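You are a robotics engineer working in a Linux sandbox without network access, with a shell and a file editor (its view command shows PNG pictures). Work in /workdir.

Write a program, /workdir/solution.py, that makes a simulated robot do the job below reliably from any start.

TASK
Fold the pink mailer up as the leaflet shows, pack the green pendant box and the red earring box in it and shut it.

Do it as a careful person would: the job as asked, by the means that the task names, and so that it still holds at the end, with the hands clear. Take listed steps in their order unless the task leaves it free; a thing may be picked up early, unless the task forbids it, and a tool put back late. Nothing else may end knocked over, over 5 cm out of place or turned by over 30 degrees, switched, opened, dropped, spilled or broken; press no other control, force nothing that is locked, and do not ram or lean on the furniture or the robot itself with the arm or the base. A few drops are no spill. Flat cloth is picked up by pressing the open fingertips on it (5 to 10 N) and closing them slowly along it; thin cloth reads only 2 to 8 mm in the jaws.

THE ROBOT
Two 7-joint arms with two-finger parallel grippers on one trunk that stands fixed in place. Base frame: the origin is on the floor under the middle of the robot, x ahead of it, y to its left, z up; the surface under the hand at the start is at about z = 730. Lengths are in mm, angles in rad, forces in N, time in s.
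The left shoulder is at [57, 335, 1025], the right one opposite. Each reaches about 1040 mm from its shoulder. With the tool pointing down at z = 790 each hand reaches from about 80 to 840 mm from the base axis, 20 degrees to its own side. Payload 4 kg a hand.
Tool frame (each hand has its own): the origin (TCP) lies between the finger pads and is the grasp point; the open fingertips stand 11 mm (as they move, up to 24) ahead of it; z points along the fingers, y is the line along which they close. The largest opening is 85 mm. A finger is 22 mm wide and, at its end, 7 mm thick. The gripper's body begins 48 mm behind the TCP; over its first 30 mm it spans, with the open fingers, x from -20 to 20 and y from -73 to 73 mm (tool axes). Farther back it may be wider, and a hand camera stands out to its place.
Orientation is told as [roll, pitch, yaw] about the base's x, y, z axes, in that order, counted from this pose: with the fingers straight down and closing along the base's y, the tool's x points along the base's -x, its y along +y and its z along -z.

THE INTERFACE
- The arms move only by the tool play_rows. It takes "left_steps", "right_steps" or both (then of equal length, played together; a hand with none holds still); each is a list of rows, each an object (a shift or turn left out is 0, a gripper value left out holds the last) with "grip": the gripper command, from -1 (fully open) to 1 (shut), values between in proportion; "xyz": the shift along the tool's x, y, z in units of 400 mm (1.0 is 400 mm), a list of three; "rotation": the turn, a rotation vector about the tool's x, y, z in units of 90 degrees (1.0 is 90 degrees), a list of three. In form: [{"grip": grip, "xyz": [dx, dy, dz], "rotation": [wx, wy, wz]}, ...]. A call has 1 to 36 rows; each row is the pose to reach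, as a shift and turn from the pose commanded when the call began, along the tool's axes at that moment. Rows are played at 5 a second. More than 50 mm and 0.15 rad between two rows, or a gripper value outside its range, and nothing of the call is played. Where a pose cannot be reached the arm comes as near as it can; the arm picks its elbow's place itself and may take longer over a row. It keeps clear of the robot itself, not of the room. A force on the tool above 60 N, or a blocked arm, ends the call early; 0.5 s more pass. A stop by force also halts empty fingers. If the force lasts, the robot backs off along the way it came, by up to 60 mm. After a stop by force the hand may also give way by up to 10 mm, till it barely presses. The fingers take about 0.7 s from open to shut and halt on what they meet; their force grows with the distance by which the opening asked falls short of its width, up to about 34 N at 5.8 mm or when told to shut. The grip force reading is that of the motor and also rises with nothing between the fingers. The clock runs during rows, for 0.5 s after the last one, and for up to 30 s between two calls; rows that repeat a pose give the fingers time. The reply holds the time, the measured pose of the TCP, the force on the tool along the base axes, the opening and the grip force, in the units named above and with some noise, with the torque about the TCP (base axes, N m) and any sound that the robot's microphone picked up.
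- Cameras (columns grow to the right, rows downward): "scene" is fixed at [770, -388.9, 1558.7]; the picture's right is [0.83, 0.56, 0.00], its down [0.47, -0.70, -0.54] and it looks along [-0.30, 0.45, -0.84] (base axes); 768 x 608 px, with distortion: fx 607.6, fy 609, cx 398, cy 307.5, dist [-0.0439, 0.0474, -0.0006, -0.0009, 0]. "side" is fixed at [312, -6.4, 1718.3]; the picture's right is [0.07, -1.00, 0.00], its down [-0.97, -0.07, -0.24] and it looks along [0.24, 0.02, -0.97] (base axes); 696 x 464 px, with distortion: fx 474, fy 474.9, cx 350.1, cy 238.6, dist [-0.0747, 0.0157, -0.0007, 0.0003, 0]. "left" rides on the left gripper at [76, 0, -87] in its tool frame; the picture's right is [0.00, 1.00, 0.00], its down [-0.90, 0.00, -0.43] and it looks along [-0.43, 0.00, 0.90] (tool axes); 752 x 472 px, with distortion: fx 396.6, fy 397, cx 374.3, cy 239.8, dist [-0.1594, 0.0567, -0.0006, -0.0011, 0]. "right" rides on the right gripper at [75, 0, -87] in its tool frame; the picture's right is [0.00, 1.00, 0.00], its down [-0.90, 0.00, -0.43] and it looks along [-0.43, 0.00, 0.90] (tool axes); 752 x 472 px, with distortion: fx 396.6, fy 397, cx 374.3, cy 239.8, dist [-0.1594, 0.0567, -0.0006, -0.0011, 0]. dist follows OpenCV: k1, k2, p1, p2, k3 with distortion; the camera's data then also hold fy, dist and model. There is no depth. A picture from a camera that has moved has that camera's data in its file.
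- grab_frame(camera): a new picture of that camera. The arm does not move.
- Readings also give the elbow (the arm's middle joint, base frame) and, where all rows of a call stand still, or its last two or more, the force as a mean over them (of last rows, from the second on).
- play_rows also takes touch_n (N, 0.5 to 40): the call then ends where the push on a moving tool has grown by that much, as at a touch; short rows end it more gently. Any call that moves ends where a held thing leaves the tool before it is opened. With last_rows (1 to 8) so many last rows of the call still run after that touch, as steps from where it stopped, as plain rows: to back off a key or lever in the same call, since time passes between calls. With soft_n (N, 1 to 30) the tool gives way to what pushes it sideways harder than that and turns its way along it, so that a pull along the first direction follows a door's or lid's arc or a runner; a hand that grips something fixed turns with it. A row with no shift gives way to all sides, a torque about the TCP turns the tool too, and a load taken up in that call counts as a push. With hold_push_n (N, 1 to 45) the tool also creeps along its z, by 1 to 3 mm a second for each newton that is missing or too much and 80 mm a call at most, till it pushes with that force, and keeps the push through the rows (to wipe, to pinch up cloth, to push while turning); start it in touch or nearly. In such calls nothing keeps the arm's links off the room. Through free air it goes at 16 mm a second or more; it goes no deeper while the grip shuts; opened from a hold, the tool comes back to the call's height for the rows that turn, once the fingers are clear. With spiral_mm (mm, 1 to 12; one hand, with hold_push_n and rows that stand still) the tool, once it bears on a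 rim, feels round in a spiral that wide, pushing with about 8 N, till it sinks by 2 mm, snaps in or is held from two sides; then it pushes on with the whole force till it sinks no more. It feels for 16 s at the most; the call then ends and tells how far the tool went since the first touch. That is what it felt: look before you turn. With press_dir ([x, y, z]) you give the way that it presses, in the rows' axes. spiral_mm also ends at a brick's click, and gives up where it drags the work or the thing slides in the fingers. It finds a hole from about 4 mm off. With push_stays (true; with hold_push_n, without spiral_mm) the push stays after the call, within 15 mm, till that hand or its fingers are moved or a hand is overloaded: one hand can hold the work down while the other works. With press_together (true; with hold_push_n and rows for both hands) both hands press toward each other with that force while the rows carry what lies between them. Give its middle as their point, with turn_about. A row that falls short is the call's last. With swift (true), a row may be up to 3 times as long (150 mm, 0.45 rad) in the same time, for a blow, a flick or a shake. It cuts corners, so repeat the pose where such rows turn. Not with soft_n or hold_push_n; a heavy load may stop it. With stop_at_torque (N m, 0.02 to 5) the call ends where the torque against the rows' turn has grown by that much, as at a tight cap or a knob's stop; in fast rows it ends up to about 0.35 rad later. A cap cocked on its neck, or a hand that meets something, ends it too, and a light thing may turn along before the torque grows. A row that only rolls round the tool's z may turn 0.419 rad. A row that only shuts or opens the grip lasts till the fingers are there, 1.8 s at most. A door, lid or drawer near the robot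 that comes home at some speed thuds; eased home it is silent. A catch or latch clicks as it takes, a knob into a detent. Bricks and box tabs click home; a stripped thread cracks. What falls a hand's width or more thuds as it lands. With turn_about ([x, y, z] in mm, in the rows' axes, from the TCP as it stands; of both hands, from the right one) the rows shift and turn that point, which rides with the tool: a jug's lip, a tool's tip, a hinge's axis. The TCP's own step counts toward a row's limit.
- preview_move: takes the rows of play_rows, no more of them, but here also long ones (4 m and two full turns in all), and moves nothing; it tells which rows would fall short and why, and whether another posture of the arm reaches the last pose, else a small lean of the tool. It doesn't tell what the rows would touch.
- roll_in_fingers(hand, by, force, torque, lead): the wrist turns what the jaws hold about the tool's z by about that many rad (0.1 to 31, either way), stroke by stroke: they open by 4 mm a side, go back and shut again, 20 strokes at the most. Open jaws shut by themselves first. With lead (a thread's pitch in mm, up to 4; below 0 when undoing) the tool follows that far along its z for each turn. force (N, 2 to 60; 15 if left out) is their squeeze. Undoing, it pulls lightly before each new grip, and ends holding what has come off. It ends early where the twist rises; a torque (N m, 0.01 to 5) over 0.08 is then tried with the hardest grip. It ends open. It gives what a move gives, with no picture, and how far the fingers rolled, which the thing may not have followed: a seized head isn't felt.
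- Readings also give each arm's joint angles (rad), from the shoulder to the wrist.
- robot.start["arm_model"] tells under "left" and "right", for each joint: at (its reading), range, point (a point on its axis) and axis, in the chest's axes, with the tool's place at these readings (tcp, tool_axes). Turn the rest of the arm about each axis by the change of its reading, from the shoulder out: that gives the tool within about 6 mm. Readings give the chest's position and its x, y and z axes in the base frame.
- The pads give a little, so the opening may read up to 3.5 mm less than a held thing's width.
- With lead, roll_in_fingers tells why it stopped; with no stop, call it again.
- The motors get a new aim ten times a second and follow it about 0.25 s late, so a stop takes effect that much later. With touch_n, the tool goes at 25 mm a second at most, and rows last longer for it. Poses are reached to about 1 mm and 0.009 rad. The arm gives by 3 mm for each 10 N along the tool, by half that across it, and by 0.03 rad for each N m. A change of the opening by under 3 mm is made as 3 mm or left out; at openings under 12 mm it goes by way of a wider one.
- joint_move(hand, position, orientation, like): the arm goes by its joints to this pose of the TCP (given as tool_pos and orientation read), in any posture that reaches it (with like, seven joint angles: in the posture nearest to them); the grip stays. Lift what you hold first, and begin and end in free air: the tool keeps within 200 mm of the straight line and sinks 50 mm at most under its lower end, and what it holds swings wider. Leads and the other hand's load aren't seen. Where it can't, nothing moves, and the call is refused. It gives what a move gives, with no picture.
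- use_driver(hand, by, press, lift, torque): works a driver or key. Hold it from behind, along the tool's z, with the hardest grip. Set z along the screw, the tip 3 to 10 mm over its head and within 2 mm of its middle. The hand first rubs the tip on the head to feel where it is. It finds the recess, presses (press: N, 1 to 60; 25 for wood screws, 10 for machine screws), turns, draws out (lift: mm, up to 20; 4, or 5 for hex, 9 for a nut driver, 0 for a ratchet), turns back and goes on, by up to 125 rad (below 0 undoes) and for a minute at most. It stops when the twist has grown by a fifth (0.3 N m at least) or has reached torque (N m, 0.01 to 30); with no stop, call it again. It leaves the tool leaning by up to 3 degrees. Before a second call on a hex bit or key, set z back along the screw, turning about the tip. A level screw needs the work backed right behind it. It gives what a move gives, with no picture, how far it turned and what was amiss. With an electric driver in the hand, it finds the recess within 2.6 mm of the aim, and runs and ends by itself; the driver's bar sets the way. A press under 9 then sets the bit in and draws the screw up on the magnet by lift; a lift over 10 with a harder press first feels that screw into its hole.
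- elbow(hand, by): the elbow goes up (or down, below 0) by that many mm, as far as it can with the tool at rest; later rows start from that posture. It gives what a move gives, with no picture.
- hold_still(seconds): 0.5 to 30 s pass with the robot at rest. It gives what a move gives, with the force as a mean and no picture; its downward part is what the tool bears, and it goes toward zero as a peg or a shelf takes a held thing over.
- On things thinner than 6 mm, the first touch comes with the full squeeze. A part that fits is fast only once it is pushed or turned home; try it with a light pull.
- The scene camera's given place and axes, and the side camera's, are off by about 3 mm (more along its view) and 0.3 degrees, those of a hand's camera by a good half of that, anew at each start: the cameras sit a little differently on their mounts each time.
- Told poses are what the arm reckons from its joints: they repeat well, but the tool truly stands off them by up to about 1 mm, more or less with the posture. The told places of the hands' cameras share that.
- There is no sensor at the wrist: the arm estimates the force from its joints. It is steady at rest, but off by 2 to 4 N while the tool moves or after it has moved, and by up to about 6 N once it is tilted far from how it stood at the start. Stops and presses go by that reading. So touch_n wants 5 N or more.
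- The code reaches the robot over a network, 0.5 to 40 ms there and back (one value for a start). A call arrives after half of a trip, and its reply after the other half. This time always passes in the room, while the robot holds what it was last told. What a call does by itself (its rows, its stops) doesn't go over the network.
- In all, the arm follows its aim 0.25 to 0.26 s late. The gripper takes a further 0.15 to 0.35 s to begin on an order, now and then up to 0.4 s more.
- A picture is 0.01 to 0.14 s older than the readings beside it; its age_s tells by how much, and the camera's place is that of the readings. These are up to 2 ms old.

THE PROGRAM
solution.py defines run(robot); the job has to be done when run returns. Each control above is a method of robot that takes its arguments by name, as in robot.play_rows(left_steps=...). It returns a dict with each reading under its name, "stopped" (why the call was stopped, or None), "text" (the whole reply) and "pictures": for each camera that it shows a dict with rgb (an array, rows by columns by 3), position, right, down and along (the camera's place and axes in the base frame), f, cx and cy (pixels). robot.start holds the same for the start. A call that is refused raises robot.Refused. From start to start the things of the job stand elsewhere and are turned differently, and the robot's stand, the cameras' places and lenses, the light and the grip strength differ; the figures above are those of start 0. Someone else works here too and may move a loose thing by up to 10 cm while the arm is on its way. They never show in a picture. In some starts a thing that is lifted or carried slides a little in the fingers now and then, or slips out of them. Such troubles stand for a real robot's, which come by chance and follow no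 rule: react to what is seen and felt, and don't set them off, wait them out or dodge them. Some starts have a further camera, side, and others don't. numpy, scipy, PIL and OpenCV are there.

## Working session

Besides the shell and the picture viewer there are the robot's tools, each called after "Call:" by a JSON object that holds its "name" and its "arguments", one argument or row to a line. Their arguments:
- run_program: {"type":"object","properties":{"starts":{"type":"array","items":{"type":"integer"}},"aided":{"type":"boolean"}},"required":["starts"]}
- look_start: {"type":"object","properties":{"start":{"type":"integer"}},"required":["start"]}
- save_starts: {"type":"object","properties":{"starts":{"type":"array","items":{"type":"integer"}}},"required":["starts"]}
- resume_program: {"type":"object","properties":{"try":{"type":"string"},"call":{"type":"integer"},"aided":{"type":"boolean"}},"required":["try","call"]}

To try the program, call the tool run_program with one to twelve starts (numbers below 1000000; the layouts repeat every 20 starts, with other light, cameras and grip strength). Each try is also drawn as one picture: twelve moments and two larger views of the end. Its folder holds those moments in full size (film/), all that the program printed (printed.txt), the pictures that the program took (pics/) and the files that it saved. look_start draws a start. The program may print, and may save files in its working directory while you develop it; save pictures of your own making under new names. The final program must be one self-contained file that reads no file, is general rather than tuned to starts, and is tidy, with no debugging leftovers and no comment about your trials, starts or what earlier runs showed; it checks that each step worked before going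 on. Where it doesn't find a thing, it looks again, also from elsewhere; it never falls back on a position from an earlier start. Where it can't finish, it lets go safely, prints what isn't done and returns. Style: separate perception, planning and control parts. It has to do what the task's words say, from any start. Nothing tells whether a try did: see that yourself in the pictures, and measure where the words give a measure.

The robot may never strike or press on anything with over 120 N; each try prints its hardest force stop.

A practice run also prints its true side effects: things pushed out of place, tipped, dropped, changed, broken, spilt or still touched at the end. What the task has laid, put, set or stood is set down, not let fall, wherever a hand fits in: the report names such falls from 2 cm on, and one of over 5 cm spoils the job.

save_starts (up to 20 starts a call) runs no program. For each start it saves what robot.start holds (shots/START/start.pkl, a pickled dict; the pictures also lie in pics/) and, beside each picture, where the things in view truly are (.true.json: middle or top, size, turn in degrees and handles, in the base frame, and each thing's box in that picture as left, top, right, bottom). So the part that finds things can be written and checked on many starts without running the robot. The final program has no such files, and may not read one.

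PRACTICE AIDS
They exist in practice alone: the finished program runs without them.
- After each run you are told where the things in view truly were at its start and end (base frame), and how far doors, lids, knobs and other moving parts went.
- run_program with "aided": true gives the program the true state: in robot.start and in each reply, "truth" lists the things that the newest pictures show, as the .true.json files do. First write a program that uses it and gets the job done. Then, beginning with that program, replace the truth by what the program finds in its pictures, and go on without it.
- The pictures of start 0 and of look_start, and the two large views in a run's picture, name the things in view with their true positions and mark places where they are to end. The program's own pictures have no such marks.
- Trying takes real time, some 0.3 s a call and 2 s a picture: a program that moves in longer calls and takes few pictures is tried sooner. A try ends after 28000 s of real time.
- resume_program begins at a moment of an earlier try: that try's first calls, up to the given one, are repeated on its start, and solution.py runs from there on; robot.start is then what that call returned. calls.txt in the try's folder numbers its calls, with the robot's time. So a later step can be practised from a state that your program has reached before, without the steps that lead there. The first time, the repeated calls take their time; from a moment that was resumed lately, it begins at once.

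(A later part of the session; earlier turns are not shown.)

```bash
cd /workdir/dev; ls -la . old; cat mk.sh mkd.sh
```

```text
.:
total 308
drwxr-xr-x 3 agent agent  4096 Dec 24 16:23 .
drwxr-xr-x 9 agent agent  4096 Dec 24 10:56 ..
-rw-r--r-- 1 agent agent  1881 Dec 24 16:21 a_head.py
-rw-r--r-- 1 agent agent  3801 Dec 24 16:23 b_pose.py
-rw-r--r-- 1 agent agent  1552 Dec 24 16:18 c1.py
-rw-r--r-- 1 agent agent 12150 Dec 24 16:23 c_plan.py
-rw-r--r-- 1 agent agent  1476 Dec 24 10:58 cam.py
-rw-r--r-- 1 agent agent  6306 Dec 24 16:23 d_ctl.py
-rw-r--r-- 1 agent agent  1388 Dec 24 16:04 dev_job.py
-rw-r--r-- 1 agent agent  2156 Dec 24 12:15 dev_truth.py
-rw-r--r-- 1 agent agent   971 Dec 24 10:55 e1.py
-rw-r--r-- 1 agent agent  1385 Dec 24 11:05 e2.py
-rw-r--r-- 1 agent agent  2298 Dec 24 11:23 e3.py
-rw-r--r-- 1 agent agent   997 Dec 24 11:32 e4.py
-rw-r--r-- 1 agent agent  1984 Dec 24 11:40 e5.py
-rw-r--r-- 1 agent agent   688 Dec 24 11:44 e6.py
-rw-r--r-- 1 agent agent 14104 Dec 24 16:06 e_steps.py
-rw-r--r-- 1 agent agent   974 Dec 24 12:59 fitc.py
-rw-r--r-- 1 agent agent  5132 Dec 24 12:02 geo.py
-rw-r--r-- 1 agent agent 73960 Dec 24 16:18 layouts.pkl
-rw-r--r-- 1 agent agent  4243 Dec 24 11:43 lib0.py
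-rwxr-xr-x 1 agent agent   104 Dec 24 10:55 mk.sh
-rwxr-xr-x 1 agent agent   116 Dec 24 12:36 mkd.sh
-rw-r--r-- 1 agent agent  3046 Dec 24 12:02 model.py
drwxr-xr-x 2 agent agent  4096 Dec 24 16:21 old
-rw-r--r-- 1 agent agent  3662 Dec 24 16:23 p_eyes.py
-rw-r--r-- 1 agent agent 16182 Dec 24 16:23 p_see.py
-rw-r--r-- 1 agent agent 12995 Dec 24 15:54 replica.py
-rw-r--r-- 1 agent agent   214 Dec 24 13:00 s1.py
-rw-r--r-- 1 agent agent   196 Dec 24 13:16 s2.py
-rw-r--r-- 1 agent agent   889 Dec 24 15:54 s3.py
-rw-r--r-- 1 agent agent   296 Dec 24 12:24 sim.py
-rw-r--r-- 1 agent agent   933 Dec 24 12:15 t1.py
-rw-r--r-- 1 agent agent   228 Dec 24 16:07 t10.py
-rw-r--r-- 1 agent agent   218 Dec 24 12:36 t2.py
-rw-r--r-- 1 agent agent   836 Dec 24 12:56 t3.py
-rw-r--r-- 1 agent agent   373 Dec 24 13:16 t4.py
-rw-r--r-- 1 agent agent   983 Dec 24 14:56 t5.py
-rw-r--r-- 1 agent agent   923 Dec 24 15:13 t6.py
-rw-r--r-- 1 agent agent   535 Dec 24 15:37 t7.py
-rw-r--r-- 1 agent agent   113 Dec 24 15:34 t8.py
-rw-r--r-- 1 agent agent   641 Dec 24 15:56 t9.py
-rw-r--r-- 1 agent agent  1844 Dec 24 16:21 v1.py

old:
total 56
drwxr-xr-x 2 agent agent  4096 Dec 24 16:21 .
drwxr-xr-x 3 agent agent  4096 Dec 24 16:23 ..
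-rw-r--r-- 1 agent agent  1400 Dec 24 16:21 a_head.py
-rw-r--r-- 1 agent agent  3039 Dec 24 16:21 b_pose.py
-rw-r--r-- 1 agent agent  8509 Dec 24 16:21 c_plan.py
-rw-r--r-- 1 agent agent  5616 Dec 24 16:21 d_ctl.py
-rw-r--r-- 1 agent agent  1388 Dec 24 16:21 dev_job.py
-rw-r--r-- 1 agent agent 14104 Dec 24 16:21 e_steps.py
#!/bin/bash
cd /workdir/dev; cat "$@" > ../solution.py; python3 -m py_compile ../solution.py && echo ok
#!/bin/bash
cd /workdir/dev; ./mk.sh a_head.py b_pose.py c_plan.py d_ctl.py e_steps.py dev_truth.py dev_job.py "$@"
```

```bash
cd /workdir/dev; cat a_head.py p_see.py p_eyes.py
```

```text
"""Folds a card mailer, packs two small boxes into it and shuts it.

Lengths are in mm, angles in degrees, forces in N. All work is done in the bench frame: x to the robot's
right, y away from it, z up from the table. The mailer's own frame has the same axes when it lies square
with its lid away from the robot, and its origin under the middle of its floor. A thing's state is a dict
of its place (x, y, yaw) and of how far each of its panels is folded.
"""
import re
from collections import defaultdict

import cv2
import numpy as np
from scipy import ndimage
from scipy.spatial.transform import Rotation

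TABLE_HEIGHT = 730.0
TO_BENCH = np.array([[0.0, -1.0, 0.0], [1.0, 0.0, 0.0], [0.0, 0.0, 1.0]])
LEFT, RIGHT = "left", "right"
OTHER = {LEFT: RIGHT, RIGHT: LEFT}
SIGN = {LEFT: -1, RIGHT: 1}
PLACE = ("x", "y", "yaw")


class Mishap(Exception):
    """Something that spoils one go at a step, which can then be begun anew."""


class Trouble(Exception):
    """Something that keeps the job from going on."""


def vec(*values):
    return np.array(values, float)


def cos(degrees):
    return np.cos(np.radians(degrees))


def sin(degrees):
    return np.sin(np.radians(degrees))


def unit(vectors):
    return vectors / np.maximum(np.linalg.norm(vectors, axis=-1, keepdims=True), 1e-9)


def turn(axis, degrees):
    """The rotation by so many degrees about a unit axis."""
    x, y, z = axis
    cross = np.array([[0.0, -z, y], [z, 0.0, -x], [-y, x, 0.0]])
    return np.eye(3) + sin(degrees) * cross + (1 - cos(degrees)) * cross @ cross


def spin(degrees):
    return turn((0, 0, 1), degrees)


def from_base(point):
    return TO_BENCH @ np.asarray(point, float) - vec(0, 0, TABLE_HEIGHT)


def state_at(place, angles=()):
    return defaultdict(float, {**dict(angles), **dict(zip(PLACE, place))})


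def place_of(state):
    return vec(*(state[name] for name in PLACE))


# ---------------------------------------------------------------- perception: the shapes of the things

CARD = 2.6


class Shape:
    """A thing of flat panels, each given as name: (parent, point on its hinge, hinge axis, outline) in the
    plane in which they all lie when unfolded. The first panel lies level at the given height."""

    def __init__(self, panels, colour, thickness=0.0, height=0.0, spacing=6.0):
        self.panels, self.colour, self.thickness, self.height = panels, colour, thickness, height
        outlines = [np.array(panel[3], float) for panel in panels.values()]
        self.corner = np.floor(np.vstack(outlines).min(axis=0)) - 4
        columns, rows = (np.vstack(outlines).max(axis=0) + 5 - self.corner).astype(int) * 2
        self.chart = np.full((rows, columns), -1, np.int16)
        for index, outline in enumerate(outlines):
            cv2.fillPoly(self.chart, [np.round((outline - self.corner) * 2).astype(np.int32)], index)
        rim = []
        for index, outline in enumerate(outlines):
            sense = np.sign(cv2.contourArea(outline.astype(np.float32), oriented=True))
            for start, end in zip(outline, np.roll(outline, -1, axis=0)):
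                count, (x, y) = int(np.linalg.norm(end - start) / spacing + 0.4), sense * unit(end - start)
                rim += [(*start + (end - start) * (step + 0.5) / count, 0, y, -x, 0, index) for step in range(count)]
        rim = np.array(rim)
        self.rim, self.outward, self.owner = rim[:, :3], rim[:, 3:6], rim[:, 6].astype(int)
        self.cut = self.panel_at(self.rim + 1.2 * self.outward) < 0

    def panel_at(self, points):
        """The number of the panel under each point of the unfolded plane, or -1."""
        cell = np.clip(np.round((points[..., :2] - self.corner) * 2), 0, np.array(self.chart.shape[::-1]) - 1).astype(int)
        return self.chart[cell[..., 1], cell[..., 0]]

    def frames(self, state):
        """The rotations and shifts that take each panel's middle plane to where it is."""
        frames = {}
        for name, (parent, point, axis, _) in self.panels.items():
            if parent is None:
                frames[name] = spin(state["yaw"]), vec(state["x"], state["y"], self.height + self.thickness / 2)
            else:
                (axes, shift), fold, point = frames[parent], turn((*axis, 0), state[name]), vec(*point, 0)
                frames[name] = axes @ fold, axes @ (point - fold @ point) + shift
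        return tuple(np.array(part) for part in zip(*frames.values()))

    def skin(self, state, spacing):
        """Points spread evenly over all panels."""
        rows, columns = np.mgrid[spacing:self.chart.shape[0]:2 * spacing, spacing:self.chart.shape[1]:2 * spacing]
        owner = self.chart[rows, columns]
        flat = np.dstack([columns / 2 + self.corner[0], rows / 2 + self.corner[1], 0 * rows])[owner >= 0]
        return carried(self.frames(state), owner[owner >= 0], flat)

    def crossings(self, frames, eye, points):
        """For each panel and point, at what share of the way from the eye to the point the line of sight
        meets that panel; inf where it passes it by."""
        axes, shifts = frames
        start = np.einsum("pi,pij->pj", eye - shifts, axes)[:, None]
        way = (points - eye) @ axes
        share = -start[..., 2] / np.where(np.abs(way[..., 2]) < 1e-6, 1e-6, way[..., 2])
        met = self.panel_at(start + share[..., None] * way) == np.arange(len(axes))[:, None]
        return np.where(met & (share > 0), share, np.inf)

    def outline(self, frames, eye):
        """The rim points at which the thing's colour ends, as seen from the eye: their panels, where they
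        lie on the unfolded face that is turned to the eye, and which way the colour ends in the room."""
        axes = frames[0][self.owner]
        sight = unit(carried(frames, self.owner, self.rim) - eye)
        facing = -np.sum(sight * axes[:, :, 2], axis=1)
        flat = self.rim + np.sign(facing)[:, None] * vec(0, 0, self.thickness / 2)
        points, outward = carried(frames, self.owner, flat), np.einsum("nij,nj->ni", axes, self.outward)
        across = unit(np.cross(np.cross(axes[:, :, 2], outward), sight))
        across *= np.sign(np.sum(across * outward, axis=1))[:, None]
        others = np.arange(len(frames[0]))[:, None] != self.owner
        inside, outside = (np.where(others, self.crossings(frames, eye, points + step * across), np.inf).min(axis=0)
                           for step in (-3, 3.5))
        cut_shows = self.cut & (np.sum(outward * sight, axis=1) < -0.55) & (outside > 1.01)
        usable = (inside > 0.995) & (np.abs(facing) > 0.17) & (np.isinf(outside) | cut_shows)
        return self.owner[usable], flat[usable], across[usable]


def carried(frames, owner, flat):
    return np.einsum("nij,nj->ni", frames[0][owner], flat) + frames[1][owner]


def mailer_shape():
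    def whole(half):
        return half + [(-x, y) for x, y in reversed(half) if x]

    panels = {
        "floor": (None, None, None, whole([(83, -54), (83, 54)])),
        "front wall": ("floor", (0, -54), (-1, 0), whole([(0, -108), (7, -111), (10, -118), (80, -118), (80, -54)])),
        "back wall": ("floor", (0, 54), (1, 0), whole([(80, 54), (80, 119)])),
        "lid": ("back wall", (0, 119), (1, 0), whole([(71.5, 119), (71.5, 223.6)])),
        "flap": ("lid", (0, 223.6), (1, 0), whole([(66.5, 223.6), (66.5, 261), (64, 271), (57, 278), (47, 280.5)]))}
    right_half = {
        "front ear": ("front wall", [(80, -57), (80, -116), (105, -115), (128, -101), (128, -61), (124, -57)]),
        "back ear": ("back wall", [(80, 57), (124, 57), (128, 61), (128, 102), (105, 116), (80, 117)]),
        "outer wall": ("floor", [(83, -55), (148.2, -55), (148.2, 55), (83, 55)]),
        "strip": ("outer wall", [(148.2, -51), (155, -51), (155, 51), (148.2, 51)]),
        "inner wall": ("strip", [(155, -51), (218.5, -48), (218.5, 48), (155, 51)]),
        "wing": ("lid", [(71.5, 121.5), (84, 123), (95, 128), (105, 136), (115, 147), (126.5, 165), (126.5, 196), (71.5, 217)])}
    for side, sign in SIGN.items():
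        for name, (parent, outline) in right_half.items():
            outline = [(sign * x, y) for x, y in outline]
            panels[f"{side} {name}"] = (parent if parent in panels else f"{side} {parent}", outline[0], (0, -sign), outline)
    return Shape(panels, "pink", CARD)


class Box(Shape):
    """A shut box: its top, with four sides folded down from it."""

    def __init__(self, name, colour, size):
        self.name, (self.width, self.length, height) = name, size
        corners = [vec(self.width * x, self.length * y) / 2 for x, y in ((-1, -1), (1, -1), (1, 1), (-1, 1))]
        panels = {"top": (None, None, None, corners)}
        for index, (start, end) in enumerate(zip(corners, corners[1:] + corners[:1])):
            down = unit(start + end) * height
            panels[f"side {index}"] = ("top", start, unit(end - start), [start, end, end + down, start + down])
        super().__init__(panels, colour, height=height, spacing=4.0)
        self.cut[:] = False

    def state(self, place):
        return state_at(place, {name: 90.0 for name in self.panels})

    def probes(self):
        """Points on the top, which have its colour, and around it, which have not, with their weights."""
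        top = self.owner == 0
        points = np.vstack([self.rim[top] * 0.8, self.rim[top] * 0.45, self.rim[top] + 16 * self.outward[top]])
        return points + vec(0, 0, self.height), np.repeat([0.5, 0.5, -1.0], top.sum()) / top.sum()


MAILER = mailer_shape()
GREEN_BOX = Box("green pendant box", "green", (50.0, 72.0, 20.0))
RED_BOX = Box("red earring box", "red", (46.0, 46.0, 22.0))


# ---------------------------------------------------------------- perception: pictures and fits

def ramp(values, low, high):
    return np.clip((values - low) / (high - low), 0, 1)


class Picture:
    """A camera's picture as maps of how well each pixel shows each colour, and the way from room to pixel."""

    def __init__(self, camera, data):
        self.camera, self.eye = camera, from_base(data["position"])
        self.axes = TO_BENCH @ np.column_stack([data["right"], data["down"], data["along"]])
        self.focal, self.centre = vec(data["f"], data.get("fy", data["f"])), vec(data["cx"], data["cy"])
        self.distortion = data.get("dist", [0.0] * 5)
        red, green, blue = np.moveaxis(cv2.GaussianBlur(data["rgb"].astype(np.float32), (0, 0), 0.7), -1, 0)
        total = red + green + blue + 30
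        magenta, warm = (red + blue - 2 * green) / total, (red - blue) / total
        dark = total < 0.3 * np.percentile(total[::4, ::4], 75)
        black = dark & (np.abs(magenta) < 0.07) & (np.abs(warm) < 0.12)
        fingers = ndimage.maximum_filter(ndimage.minimum_filter(black, 7), 13)
        self.maps = {name: np.where(fingers, np.nan, values).astype(np.float32) for name, values in (
            ("pink", ramp(magenta, 0.0, 0.11) * ramp(warm, -0.02, 0.04)),
            ("red", ramp(magenta, 0.16, 0.23) * ramp(warm, 0.1, 0.18)),
            ("green", ramp(-magenta, 0.05, 0.17) * ramp(warm, -0.14, -0.1)))}
        self.maps["not table"] = (dark | (np.abs(magenta + 0.02) > 0.075) | (np.abs(warm - 0.04) > 0.16)).astype(np.float32)

    def pixels(self, points, offsets):
        """Where points show, given the cameras' offsets from their told places (shift and small turn)."""
        offset = offsets[self.camera]
        local = (points - self.eye) @ self.axes
        local = local + offset[:3] + np.cross(np.radians(offset[3:]), local)
        depth = np.maximum(local[..., 2], 1e-3)
        x, y = local[..., 0] / depth, local[..., 1] / depth
        k1, k2, p1, p2, k3 = self.distortion
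        square = np.minimum(x * x + y * y, 2.0)
        bend = 1 + square * (k1 + square * (k2 + square * k3))
        return np.stack([x * bend + 2 * p1 * x * y + p2 * (square + 2 * x * x),
                         y * bend + 2 * p2 * x * y + p1 * (square + 2 * y * y)], axis=-1) * self.focal + self.centre

    def read(self, colour, pixels):
        """The colour's map at a table of pixels; nan where nothing is known."""
        pixels = np.clip(pixels, -9, 9999).astype(np.float32)
        return cv2.remap(self.maps[colour], pixels[..., 0], pixels[..., 1], cv2.INTER_LINEAR, borderValue=np.nan)


class Edges:
    """Where a shape's colour ends in a picture, within so many pixels of where its state says it should."""

    def __init__(self, shape, frames, picture, offsets, within):
        self.picture = picture
        owner, flat, across = shape.outline(frames, picture.eye)
        points = carried(frames, owner, flat)
        pixels = picture.pixels(points, offsets)
        normals = unit(picture.pixels(points + across, offsets) - pixels)
        steps = np.arange(-within - 3, within + 4)
        lines = pixels[:, None] + steps[:, None] * normals[:, None]
        values = picture.read(shape.colour, lines) if len(lines) else np.zeros((0, len(steps)))
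        known = np.isfinite(values[:, within:within + 7]).all(axis=1)
        drops = np.nan_to_num(values[:, :-4] + values[:, 1:-3] - values[:, 3:-1] - values[:, 4:]) / 2
        best = 1 + np.argmax((drops * np.exp(-(steps[2:-2] / (within + 1)) ** 2))[:, 1:-1], axis=1)
        before, peak, after = (np.take_along_axis(drops, best[:, None] + step, axis=1)[:, 0] for step in (-1, 0, 1))
        shift = steps[2:-2][best] + np.clip((after - before) / np.maximum(4 * peak - 2 * (before + after), 1e-3), -1, 1)
        self.owner, self.flat, self.normals = owner[known], flat[known], normals[known]
        self.found, self.strength = (pixels + shift[:, None] * normals)[known], ramp(peak, 0.12, 0.4)[known]

    def misses(self, frames, offsets):
        pixels = self.picture.pixels(carried(frames, self.owner, self.flat), offsets)
        return np.sum((pixels - self.found) * self.normals, axis=1)


class Fit:
    """Brings a shape's state into line with pictures."""

    def __init__(self, shape, state, pictures, offsets):
        self.shape, self.state, self.pictures, self.offsets = shape, state.copy(), pictures, offsets.copy()

    def edges(self, within):
        frames = self.shape.frames(self.state)
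        return [Edges(self.shape, frames, picture, self.offsets, within) for picture in self.pictures]

    def strengths(self, within=2, panel=None):
        """How clearly each point of the outline, or of one panel's part in it, is seen where it should be."""
        return np.concatenate([edges.strength if panel is None else edges.strength[edges.owner == list(self.shape.panels).index(panel)]
                               for edges in self.edges(within)])

    def support(self, panel=None):
        strengths = self.strengths(panel=panel)
        return strengths.sum() / (len(strengths) + 2)

    def search(self, points, weights, centre, reach, yaws, cell):
        """Takes the place near the centre at which the weighted points show the colour best; gives how well."""
        count, margin = int(reach / cell), int(np.linalg.norm(points[:, :2], axis=1).max() / cell) + 2
        steps, size = np.arange(-count - margin, count + margin + 1) * cell, 2 * count + 1
        x, y = np.meshgrid(centre[0] + steps, centre[1] + steps)
        levels, layers = np.round(points[:, 2] / 21) * 21, {}
        for level in set(levels):
            grid = np.dstack([x, y, np.full_like(x, level)])
            seen = np.array([picture.read(self.shape.colour, picture.pixels(grid, self.offsets)) for picture in self.pictures])
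            layers[level] = ((np.nansum(seen, axis=0) + 0.03) / (np.isfinite(seen).sum(axis=0) + 0.1)).astype(np.float32)
        best = -np.inf
        for yaw in yaws:
            cells = np.round((points @ spin(yaw).T)[:, :2] / cell).astype(int) + margin
            score = sum(np.float32(weight) * layers[level][row:row + size, column:column + size]
                        for (column, row), level, weight in zip(cells, levels, weights))
            if score.max() > best:
                row, column = np.unravel_index(score.argmax(), score.shape)
                best = score.max()
                self.state.update(x=x[0, column + margin], y=y[row + margin, 0], yaw=float(yaw))
        return best

    def scan(self, hinge, angles):
        """Takes the fold of a hinge at which most of the outline is seen."""
        def score(angle):
            self.state[hinge] = angle
            return np.sum(self.strengths(3) - 0.45)
        self.state[hinge] = float(max(angles, key=score))

    def refine(self, freedom=(), cameras=(), widths=(12, 7, 4, 3)):
        """Shifts the place, the hinges that are given some freedom and these cameras' offsets till the
        outline lies on the edges."""
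        names = {"x": 15, "y": 15, "yaw": 8, **dict(freedom)}
        spread = np.concatenate([list(names.values()), *[[1.0, 1.0, 1.3, 0.1, 0.1, 0.1]] * len(cameras)])
        first = np.concatenate([[self.state[name] for name in names], *[self.offsets[camera] for camera in cameras]])

        def misses(shares, found):
            values = first + shares * spread
            self.state.update(zip(names, values))
            self.offsets.update(zip(cameras, values[len(names):].reshape(-1, 6)))
            frames = self.shape.frames(self.state)
            return np.concatenate([edges.misses(frames, self.offsets) for edges in found])

        shares = np.zeros(len(spread))
        for within in widths:
            found = self.edges(within)
            strength = np.concatenate([edges.strength for edges in found])
            miss = misses(shares, found)
            slopes = np.column_stack([(misses(shares + step, found) - miss) / 0.01 for step in 0.01 * np.eye(len(shares))])
            change = np.zeros(len(shares))
            for scale in (within / 2, within / 3, within / 3):
                weights = strength / (1 + ((miss + slopes @ change) / scale) ** 2) ** 2 / 8
                change = -np.linalg.solve(slopes.T * weights @ slopes + np.eye(len(shares)), slopes.T @ (weights * miss) + shares)
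            shares = shares + change
            misses(shares, found)
        return self


SIGHTED = 0.55
CELL = 6.0
MAP_X, MAP_Y = np.meshgrid(np.arange(-620, 520, CELL), np.arange(140, 920, CELL))


class Eyes:
    """Takes pictures and finds the mailer, the boxes and the free table in them."""

    def __init__(self, robot):
        self.robot = robot
        self.fixed = [camera for camera in robot.start["pictures"] if camera not in SIGN]
        self.offsets = defaultdict(lambda: np.zeros(6))

    def take(self, *cameras):
        return [Picture(camera, self.robot.grab_frame(camera=camera)["pictures"][camera]) for camera in cameras]

    def search_mailer(self, state, pictures, reach, turning):
        """The state moved to where the pictures show most of the mailer's colour, and the share seen."""
        fit, points = Fit(MAILER, state, pictures, self.offsets), MAILER.skin(state_at((0, 0, 0), state), 20)
        yaws = state["yaw"] + np.arange(-turning, turning, 5)
        share = fit.search(points, np.full(len(points), 1 / len(points)), place_of(state), reach, yaws, 7)
        return fit.state, share

    def calibrate(self, blank, pictures):
        """Learns the hand cameras' offsets from several views of the flat blank; gives its state, or None
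        if the views disagree."""
        fit = Fit(MAILER, blank, pictures, self.offsets).refine().refine(cameras=list(SIGN), widths=(6, 3, 3))
        if min(Fit(MAILER, fit.state, [picture], fit.offsets).support() for picture in pictures) < SIGHTED:
            return None
        self.offsets = fit.offsets
        return fit.state

    def follow_mailer(self, state, pictures, hinges=()):
        """The mailer's state, starting from the expected one; these hinges may have any fold. None if the
        mailer isn't seen."""
        freedom = {name: 15 if name in hinges else 4 for name in list(MAILER.panels)[1:]}

        def settled(first):
            fit = Fit(MAILER, first, pictures, self.offsets).refine(freedom)
            for hinge in hinges:
                fit.scan(hinge, np.arange(-8, 150, 4))
            return fit.refine(freedom, widths=(6, 4, 3))

        fit = settled(state)
        if fit.support() < 0.7:
            fit = max(fit, settled(self.search_mailer(fit.state, pictures, 150, 45)[0]), key=Fit.support)
        return fit if fit.support() > SIGHTED else None

    def has_moved(self, state, pictures):
        """Whether close views, which may show little of the mailer, speak against this state."""
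        strengths = Fit(MAILER, state, pictures, self.offsets).strengths(within=9)
        return len(strengths) > 25 and strengths.mean() < 0.4

    def find_box(self, box, pictures, centre, reach):
        """The box's place, or None."""
        fit = Fit(box, box.state((0, 0, 0)), pictures, self.offsets)
        if fit.search(*box.probes(), centre, reach, range(-90, 90, 10), 4) < 0.3:
            return None
        coarse, fit.pictures = place_of(fit.state), [picture for picture in pictures if picture.camera in SIGN]
        return place_of(fit.state) if fit.refine(widths=(8, 5, 3)).support() > 0.3 else coarse

    def clutter(self, pictures, blank):
        """A map of the bench: 1 where no picture shows bare table or the blank, a little where none shows anything."""
        points = np.dstack([MAP_X, MAP_Y, 0 * MAP_X])
        seen = np.array([picture.read("not table", picture.pixels(points, self.offsets)) for picture in pictures])
        clutter = np.nan_to_num(np.fmin.reduce(seen).round(), nan=0.05)
        covered = MAILER.panel_at((points - vec(blank["x"], blank["y"], 0)) @ spin(blank["yaw"])) >= 0
        return np.where(ndimage.binary_dilation(covered, iterations=2), 0, ndimage.grey_opening(clutter, 2))
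```

```bash
cd /workdir/dev; cat b_pose.py c_plan.py
```

```text
# ---------------------------------------------------------------- planning: hand poses and reach

DOWN = np.array([[0.0, -1.0, 0.0], [-1.0, 0.0, 0.0], [0.0, 0.0, -1.0]])
FULL_OPENING = 85.0
SHOULDER = {LEFT: vec(-335, 57, 295), RIGHT: vec(335, 57, 295)}


def tip_reach(opening):
    """How far the fingertips stand ahead of the TCP."""
    return np.sqrt(57.15 ** 2 - (opening / 2 - 5.7) ** 2) - 32.9


def leaning(lean):
    size = np.hypot(*lean)
    return turn((-lean[1] / size, lean[0] / size, 0), size) if size > 1e-6 else np.eye(3)


class Pose:
    """A hand's pose, told by the point between its fingertips.

    twist: the turn about the fingers; at 0 they close along x and the camera is on the robot's side.
    lean: the way (x, y) in which the hand's body leans from upright, as long as the angle.
    opening: the gap between the fingers; with squeeze they are told to shut on a thing that wide.
    """

    def __init__(self, tip, twist, lean=(0, 0), opening=0.0, squeeze=False):
        self.tip, self.twist, self.lean = vec(*tip), float(twist), vec(*lean)
        self.opening, self.squeeze = float(opening), squeeze

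    @property
    def axes(self):
        return leaning(self.lean) @ spin(self.twist) @ DOWN

    @property
    def tcp(self):
        return self.tip - self.axes[:, 2] * tip_reach(self.opening)

    def but(self, **changes):
        return Pose(**{**vars(self), **changes})

    def turned_to(self, axes):
        body = -axes[:, 2]
        lean = unit(body[:2]) * np.degrees(np.arctan2(np.hypot(*body[:2]), body[2]))
        upright = leaning(lean).T @ axes @ DOWN.T
        twist = np.degrees(np.arctan2(upright[1, 0], upright[0, 0]))
        return self.but(twist=nearest_turn(twist, self.twist), lean=lean)

    def swung(self, degrees):
        """Turned about the line along which the fingers close."""
        return self.turned_to(self.axes @ turn((0, 1, 0), degrees))

    def shifted(self, x=0.0, y=0.0, z=0.0):
        return self.but(tip=self.tip + vec(x, y, z))

    def at_height(self, z):
        return self.but(tip=(*self.tip[:2], z))

    def backed(self, distance):
        return self.but(tip=self.tip - distance * self.axes[:, 2])

    def mirrored(self, sign):
        """The right hand's pose as it is for sign 1, the left hand's counterpart for sign -1."""
        return self.but(tip=self.tip * (sign, 1, 1), twist=self.twist * sign, lean=self.lean * (sign, 1))

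    def toward(self, other, share):
        def mix(name):
            return getattr(self, name) * (1 - share) + getattr(other, name) * share
        return Pose(mix("tip"), mix("twist"), mix("lean"), mix("opening"), other.squeeze)


def nearest_turn(angle, middle):
    return (angle - middle + 180) % 360 - 180 + middle


def in_range(hand, twist):
    """The same twist within the turns that this hand's wrist can make."""
    return nearest_turn(twist, -137 * SIGN[hand])


def placed(hand, pose, place):
    """A pose in the frame of a thing at the place (x, y, yaw) as that hand's pose in the bench frame."""
    x, y, yaw = place
    turned = spin(yaw)
    return pose.but(tip=turned @ pose.tip + vec(x, y, 0), twist=in_range(hand, pose.twist + yaw),
                    lean=turned[:2, :2] @ pose.lean)


def reach_margin(hand, pose):
    """How far the pose is from where the arm is stretched, doubled up or at the end of its twist."""
    distance = np.linalg.norm(pose.tcp - 310 * pose.axes[:, 2] - SHOULDER[hand])
    return min(distance - 240, 735 - distance, 3 * (40 - SIGN[hand] * pose.twist))


def easiest(options, poses_of):
    """The first option for which all (hand, pose) are well within reach, or else the one nearest to that."""
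    return max(options, key=lambda option: min(35, *(reach_margin(hand, pose) for hand, pose in poses_of(option))))


# ---------------------------------------------------------------- planning: where to work

FLAT_ROOM = ((-278, 278, -45, 90), (-150, 150, 0, 315))
FOLDING_ROOM = ((-278, 278, -85, 110), (-150, 150, 0, 230))
BOX_ROOM = ((-65, 65, -65, 65),)


def within(room, place, x, y, margin=0.0):
    """Whether (x, y) lies in one of the rectangles (left, right, near, far) about the place."""
    x, y = x - place[0], y - place[1]
    return np.any([(left - margin < x) & (x < right + margin) & (near - margin < y) & (y < far + margin)
                   for left, right, near, far in room], axis=0)


def free_place(clutter, room, cost):
    """The cheapest place on the map that has the room free around it."""
    steps = np.arange(-55, 56) * CELL
    overlap = cv2.filter2D(clutter, -1, within(room, (0, 0), *np.meshgrid(steps, steps)).astype(float))
    best = np.argmin(cost + 12 * overlap)
    return vec(MAP_X.flat[best], MAP_Y.flat[best], 0)


def work_places(clutter, boxes):
    """Where the blank is to lie while its lid is still flat, and where it is folded after that."""
    for x, y, _ in boxes:
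        clutter = np.where(np.hypot(MAP_X - x, MAP_Y - y) < 56, 0, clutter)
    folding = free_place(clutter, FOLDING_ROOM, np.hypot(MAP_X + 60, MAP_Y - 415 + 0.1 * MAP_X))
    return free_place(clutter, FLAT_ROOM, np.hypot(MAP_X - folding[0], MAP_Y - 380)), folding


def in_the_way(work, x, y):
    """Whether a box at (x, y) would hinder the folding at the work places."""
    return within(FLAT_ROOM, work[0], x, y, 25) | within(FOLDING_ROOM, work[1], x, y, 25)


def parking_place(clutter, work, place, taken):
    """A free place for a box that is in the way, clear of the rooms (room, place) that are taken."""
    barred = in_the_way(work, MAP_X - 20, MAP_Y - 20) | (MAP_X < work[1][0])
    for room, other in taken:
        barred |= within(room, other, MAP_X, MAP_Y)
    clutter = np.where(np.hypot(MAP_X - place[0], MAP_Y - place[1]) < 56, 0, clutter)
    return free_place(clutter, BOX_ROOM, np.hypot(MAP_X - place[0], MAP_Y - place[1]) + 1000 * barred)


# ---------------------------------------------------------------- planning: the hands' ways
# Ways that either hand may take are told for the right one, in the mailer's frame.

HALF_FINGER = 11.0
WALL_HINGE, WALL = 54.0, 64.0
SIDE_HINGE, SIDE, SIDE_Y = 83.0, 65.2, -4.0
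LID_HINGE, LID, WING_HINGE = vec(55.4, 66.3), 104.6, 71.5
UPRIGHT = 91.5


def lookout(twist=0.0):
    """From here the hand's camera sees the whole mailer."""
    return Pose((127, -24, 292), twist, (26, -1), FULL_OPENING)


def edge_lifts(hinge, length):
    """Two ways of an upright finger's face, as (distance from the floor's middle, height). On the first it
    is pushed against the edge of a flat panel and takes it up by friction, far enough to leave it ajar.
    On the second it meets the edge from lower down and stays under it."""
    first = [(hinge + 3 + length * cos(angle), length * sin(angle)) for angle in [0] * 6 + list(range(3, 37, 3))]
    second = [(hinge + length + 8, 0), (hinge + length - 6, 0)]
    return first, second + [(hinge + (length - 6) * cos(angle), length * sin(angle) - 12) for angle in (18, 26, 34, 42)]


def on_wall(angle, radius=50.0):
    """(distance from the floor's middle, height) of a point on the outside of a wall folded that far."""
    return (WALL_HINGE + radius * cos(angle) + CARD / 2 * sin(angle),
            CARD / 2 + radius * sin(angle) - CARD / 2 * cos(angle))


def face_at(way_in, x, along, height, lean=0.0, side_lean=0.0):
    """Shut fingers outside the front (way_in 1) or the back (-1) wall, with their leading corner there."""
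    pose = Pose((x, -way_in * along, height), -180, (side_lean, -way_in * lean))
    return pose.but(tip=pose.tip - way_in * HALF_FINGER * pose.axes[:, 0])


def front_lifting_ways(side_lean):
    """The ways that take up the front wall's edge and that fold the wall, and the other hand's hold."""
    first, second = ([face_at(1, -26, along, height + 7 * abs(sin(side_lean)), side_lean=side_lean) for along, height in way]
                     for way in edge_lifts(WALL_HINGE, WALL))
    away = side_lean + 12 if side_lean < 0 else max(side_lean, 12)
    push = [face_at(1, -26, 84, 36, side_lean=(side_lean + away) / 2), face_at(1, -26, 68, 44, side_lean=away)]
    fold = push + [face_at(1, -26, *on_wall(angle), side_lean=away) for angle in (90, 104, 118)]
    return first, second, fold, Pose((-38, 32, 5), -180, (-32, 6))


def front_pinch(floor, wall, opening=CARD, sunk=0.0, swing=0.0):
    """The hand on the front wall, with the floor raised about its back edge and the wall at that angle to
    the table. It is swung toward its own side by so much."""
    hinge = vec(WALL_HINGE, CARD / 2) + (2 * WALL_HINGE - sunk) * vec(-cos(floor), sin(floor))
    y, z = hinge + 33 * vec(-cos(wall), sin(wall))
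    return Pose((30, y, z), -90, (0, wall - 90), opening, squeeze=opening == CARD).swung(swing)


def tipping_ways(swing):
    """The pinching hand's ways that tip the floor up over the held lid, that ease it back and lay it down."""
    def way(*steps):
        return [front_pinch(floor, wall, sunk=sunk, swing=swing) for floor, wall, sunk in steps]
    over = way((15, 85, 0), (30, 92, 0), (45, 99, 0.5), (60, 106, 1), (75, 112, 1.5), (90, 116, 2), (102, 118, 2), (115, 120, 2))
    down = way(*[(floor, 110, 0) for floor in (52, 39, 26, 13, 0, 0, 0, 0, 0, 0)], (0, 96, 0), (0, 84, 0))
    return over, over[-2:3:-1] + way((66, 110, 0)), down


def lid_hold():
    return Pose((50, 190, 5), -180, (30, 4))


def side_hold():
    """Open fingertips on the flat side, outside the sweep of the ears."""
    return Pose((143, 0, 8), -270, (27, 0), 76)


def overbending_way(way_in, side_lean, last):
    """The left hand's way that folds the front (way_in 1) or the back (-1) wall far beyond upright."""
    leans = (0,) * 7 if way_in > 0 else (32, 32, 28, 20, 12, 5, 0)
    way = [face_at(way_in, 45, *on_wall(angle), lean=lean, side_lean=side_lean)
           for angle, lean in zip((52, 75, 90, 105, 120, 135, last), leans)]
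    return way if way_in > 0 else way[2:]


def way_under_lid(side_lean):
    """The left hand's way from over the leaning lid down behind it and in to the back wall."""
    return [face_at(-1, 45, *step, side_lean=side_lean) for step in
            ((60, 255, 0), (215, 255, -8), (215, 150, 0), (150, 140, 15), (110, 140, 28), (76, 140, 32), (66, 90, 32))]


def floor_hold(x=45):
    """Shut fingers on the floor, leaning away from the other side."""
    return Pose((x, -8, 4), -270, (np.interp(x, (36, 45), (14, 12)), -2))


def ear_way(way_in, last):
    """The way round the hinge of the front (way_in 1) or the back (-1) ear."""
    way = []
    for angle in np.linspace(-20, last, 11):
        x, y = vec(80, -56) + 33 * vec(cos(angle), sin(angle))
        x, y = vec(x, y) + np.hypot(7 * sin(angle), 12 * cos(angle)) * vec(sin(angle), -cos(angle))
        swing = np.interp(angle, (20, 150), (4, 8) if way_in > 0 else (0, 12))
        way.append(Pose((x, way_in * y, 14), 0, (48, way_in * swing)))
    return way


def side_lifting_ways():
    """The ways that take up the flat side's end, that raise the whole side and that leave it."""
    def face(x, z):
        return Pose((x + HALF_FINGER, 0, z), -90)
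    first, second = ([face(*point) for point in way] for way in edge_lifts(152, 65))
    arc = [face(SIDE_HINGE + 104 * cos(angle), 104 * sin(angle)) for angle in (36, 48, 60, 72, 84, 93)]
    return first, second, [face(183, 47)] + arc, [arc[3], face(190, 100), face(204, 140).but(lean=(15, 0))]


def strip_clamp(outer, lean, opening=CARD, out=3.0, push=0.0):
    """The hand over the narrow strip between the outer and the inner wall, with the outer one raised that far."""
    x, z = vec(SIDE_HINGE, CARD / 2) + (SIDE - push) * vec(cos(outer), sin(outer)) + out * vec(sin(lean), cos(lean))
    return Pose((x, SIDE_Y, z), 0, (lean, -2), opening, squeeze=opening == CARD)


def straddle(inner, outer):
    """The hand with its pads' ends at these two points (x, z)."""
    across = vec(*inner) - vec(*outer)
    x, z = (vec(*inner) + vec(*outer)) / 2
    return Pose((x, SIDE_Y, z), 0, (np.degrees(np.arctan2(across[1], -across[0])), -3), np.linalg.norm(across))


def rolling_way():
    """The way from outside the half-raised side until the fingers hang on both sides of it."""
    return [straddle(inner, outer) for inner, outer in (
        ((150, 88), (173, 49)), ((100, 84), (122, 44)), ((78, 92), (100, 52)), ((60, 92), (84.5, 54)),
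        ((42, 78), (84.5, 46)), ((42, 52), (84.5, 36)), ((48, 36), (84.5, 30)), ((52, 22), (84.3, 22)),
        ((52, 10), (84.3, 10)))]


def side_squeeze(opening, height=10.0):
    """The hand round the rolled side, with its outer pad flat on the outer wall."""
    return Pose((84.3 - opening / 2, SIDE_Y, height), 0, (0, -3), opening, squeeze=opening < 10)


def side_top(opening, height):
    """The hand over the side's top, closing along it."""
    return Pose((82 if opening else 79, 0, height), -270, (0, -3), opening)


def box_grip(box, lean):
    """The hand round a box, in the box's own frame."""
    return Pose((0, 0, 7), 0, (0, -lean), box.width, squeeze=True)


def box_berth(grip, side):
    """That grip with the box on the mailer's floor, on the left (side -1) or the right (1). The hand is
    tilted toward the middle so that its links pass over the side wall."""
    tilt = 13
    tilted = grip.turned_to(turn((0, 1, 0), -tilt * side) @ grip.axes)
    return tilted.but(tip=(33.5 * side, 3, CARD + grip.opening / 2 * sin(tilt) + grip.tip[2]))


def along_lid(lid, distance, flap=None, beyond=0.0):
    """(y, z) on the outside of the lid, raised that far, or of the flap, folded that far."""
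    point = LID_HINGE + distance * vec(-cos(lid), sin(lid))
    slope = lid if flap is None else lid - flap
    return point + beyond * vec(-cos(slope), sin(slope)) + CARD / 2 * vec(sin(slope), cos(slope))


def lid_clamp(opening=CARD):
    """The hand on the upright lid, reaching in over the flat wing."""
    y, z = along_lid(UPRIGHT, 51) - vec(CARD / 2, 0)
    return Pose((55, y, z), -270, (48, 1), opening, squeeze=opening == CARD)


def flap_way(last):
    """The left hand's way over the top of the upright lid, folding the flap."""
    way = []
    for angle in np.linspace(-14, last, 10):
        normal = vec(sin(UPRIGHT - angle), cos(UPRIGHT - angle))
        y, z = along_lid(UPRIGHT, LID, angle, 40) + 6.8 * abs(normal[0]) * normal
        way.append(Pose((0, y, z + 4), 90, (-20, 0)))
    return way


def wing_way(give, last):
    """The way round the wing's hinge. The lid gives way to the push by that much."""
    way = []
    for angle in np.linspace(-22, last, 10):
        x, y = vec(WING_HINGE, 56.8) + 38 * vec(cos(angle), -sin(angle))
        x, y = vec(x, y) + (2 + np.hypot(5 * sin(angle), 7 * cos(angle))) * vec(sin(angle), cos(angle))
        y += give * np.interp(angle, (0, 40, 80, 140), (0, -0.7, 0, 1))
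        way.append(Pose((x, y, 110), -90, (62, np.interp(angle, (40, 160), (0, -22)))))
    return way


def load_hold_way():
    """The way under the flap onto the box that lies on the hand's side of the mailer."""
    return [Pose(tip, -270, (4, lean)) for tip, lean in (
        ((150, -55, 90), 0), ((32, -50, 82), -10), ((32, -24, 74), -12), ((32, -14, 45), -12), ((32, -5, 26), -12))]


def backstop():
    """Shut fingers against the back wall."""
    return Pose((0, 66, 36), -180, (35, 28))


def lid_straddle(lid, flap, beyond=36.0):
    """The hand with its front pad's end on the flap. Once the lid is low the other one bears on it."""
    opening = 48.0
    lean = max(0.0, np.degrees(np.arcsin((beyond * sin(flap) + CARD / 2) / opening)) - lid)
    y, z = along_lid(lid, LID, flap, beyond) + opening / 2 * vec(cos(lean), sin(lean))
    return Pose((8, y, z), -270, (6, -lean), opening)


def lid_press(lid, lean, opening):
    """The hand with its back finger's end on the lid and the other finger clear of the flap."""
    y, z = along_lid(lid, 52) - opening / 2 * vec(cos(lean), sin(lean))
    return Pose((8, y, z), -270, (6, -lean), opening)
```

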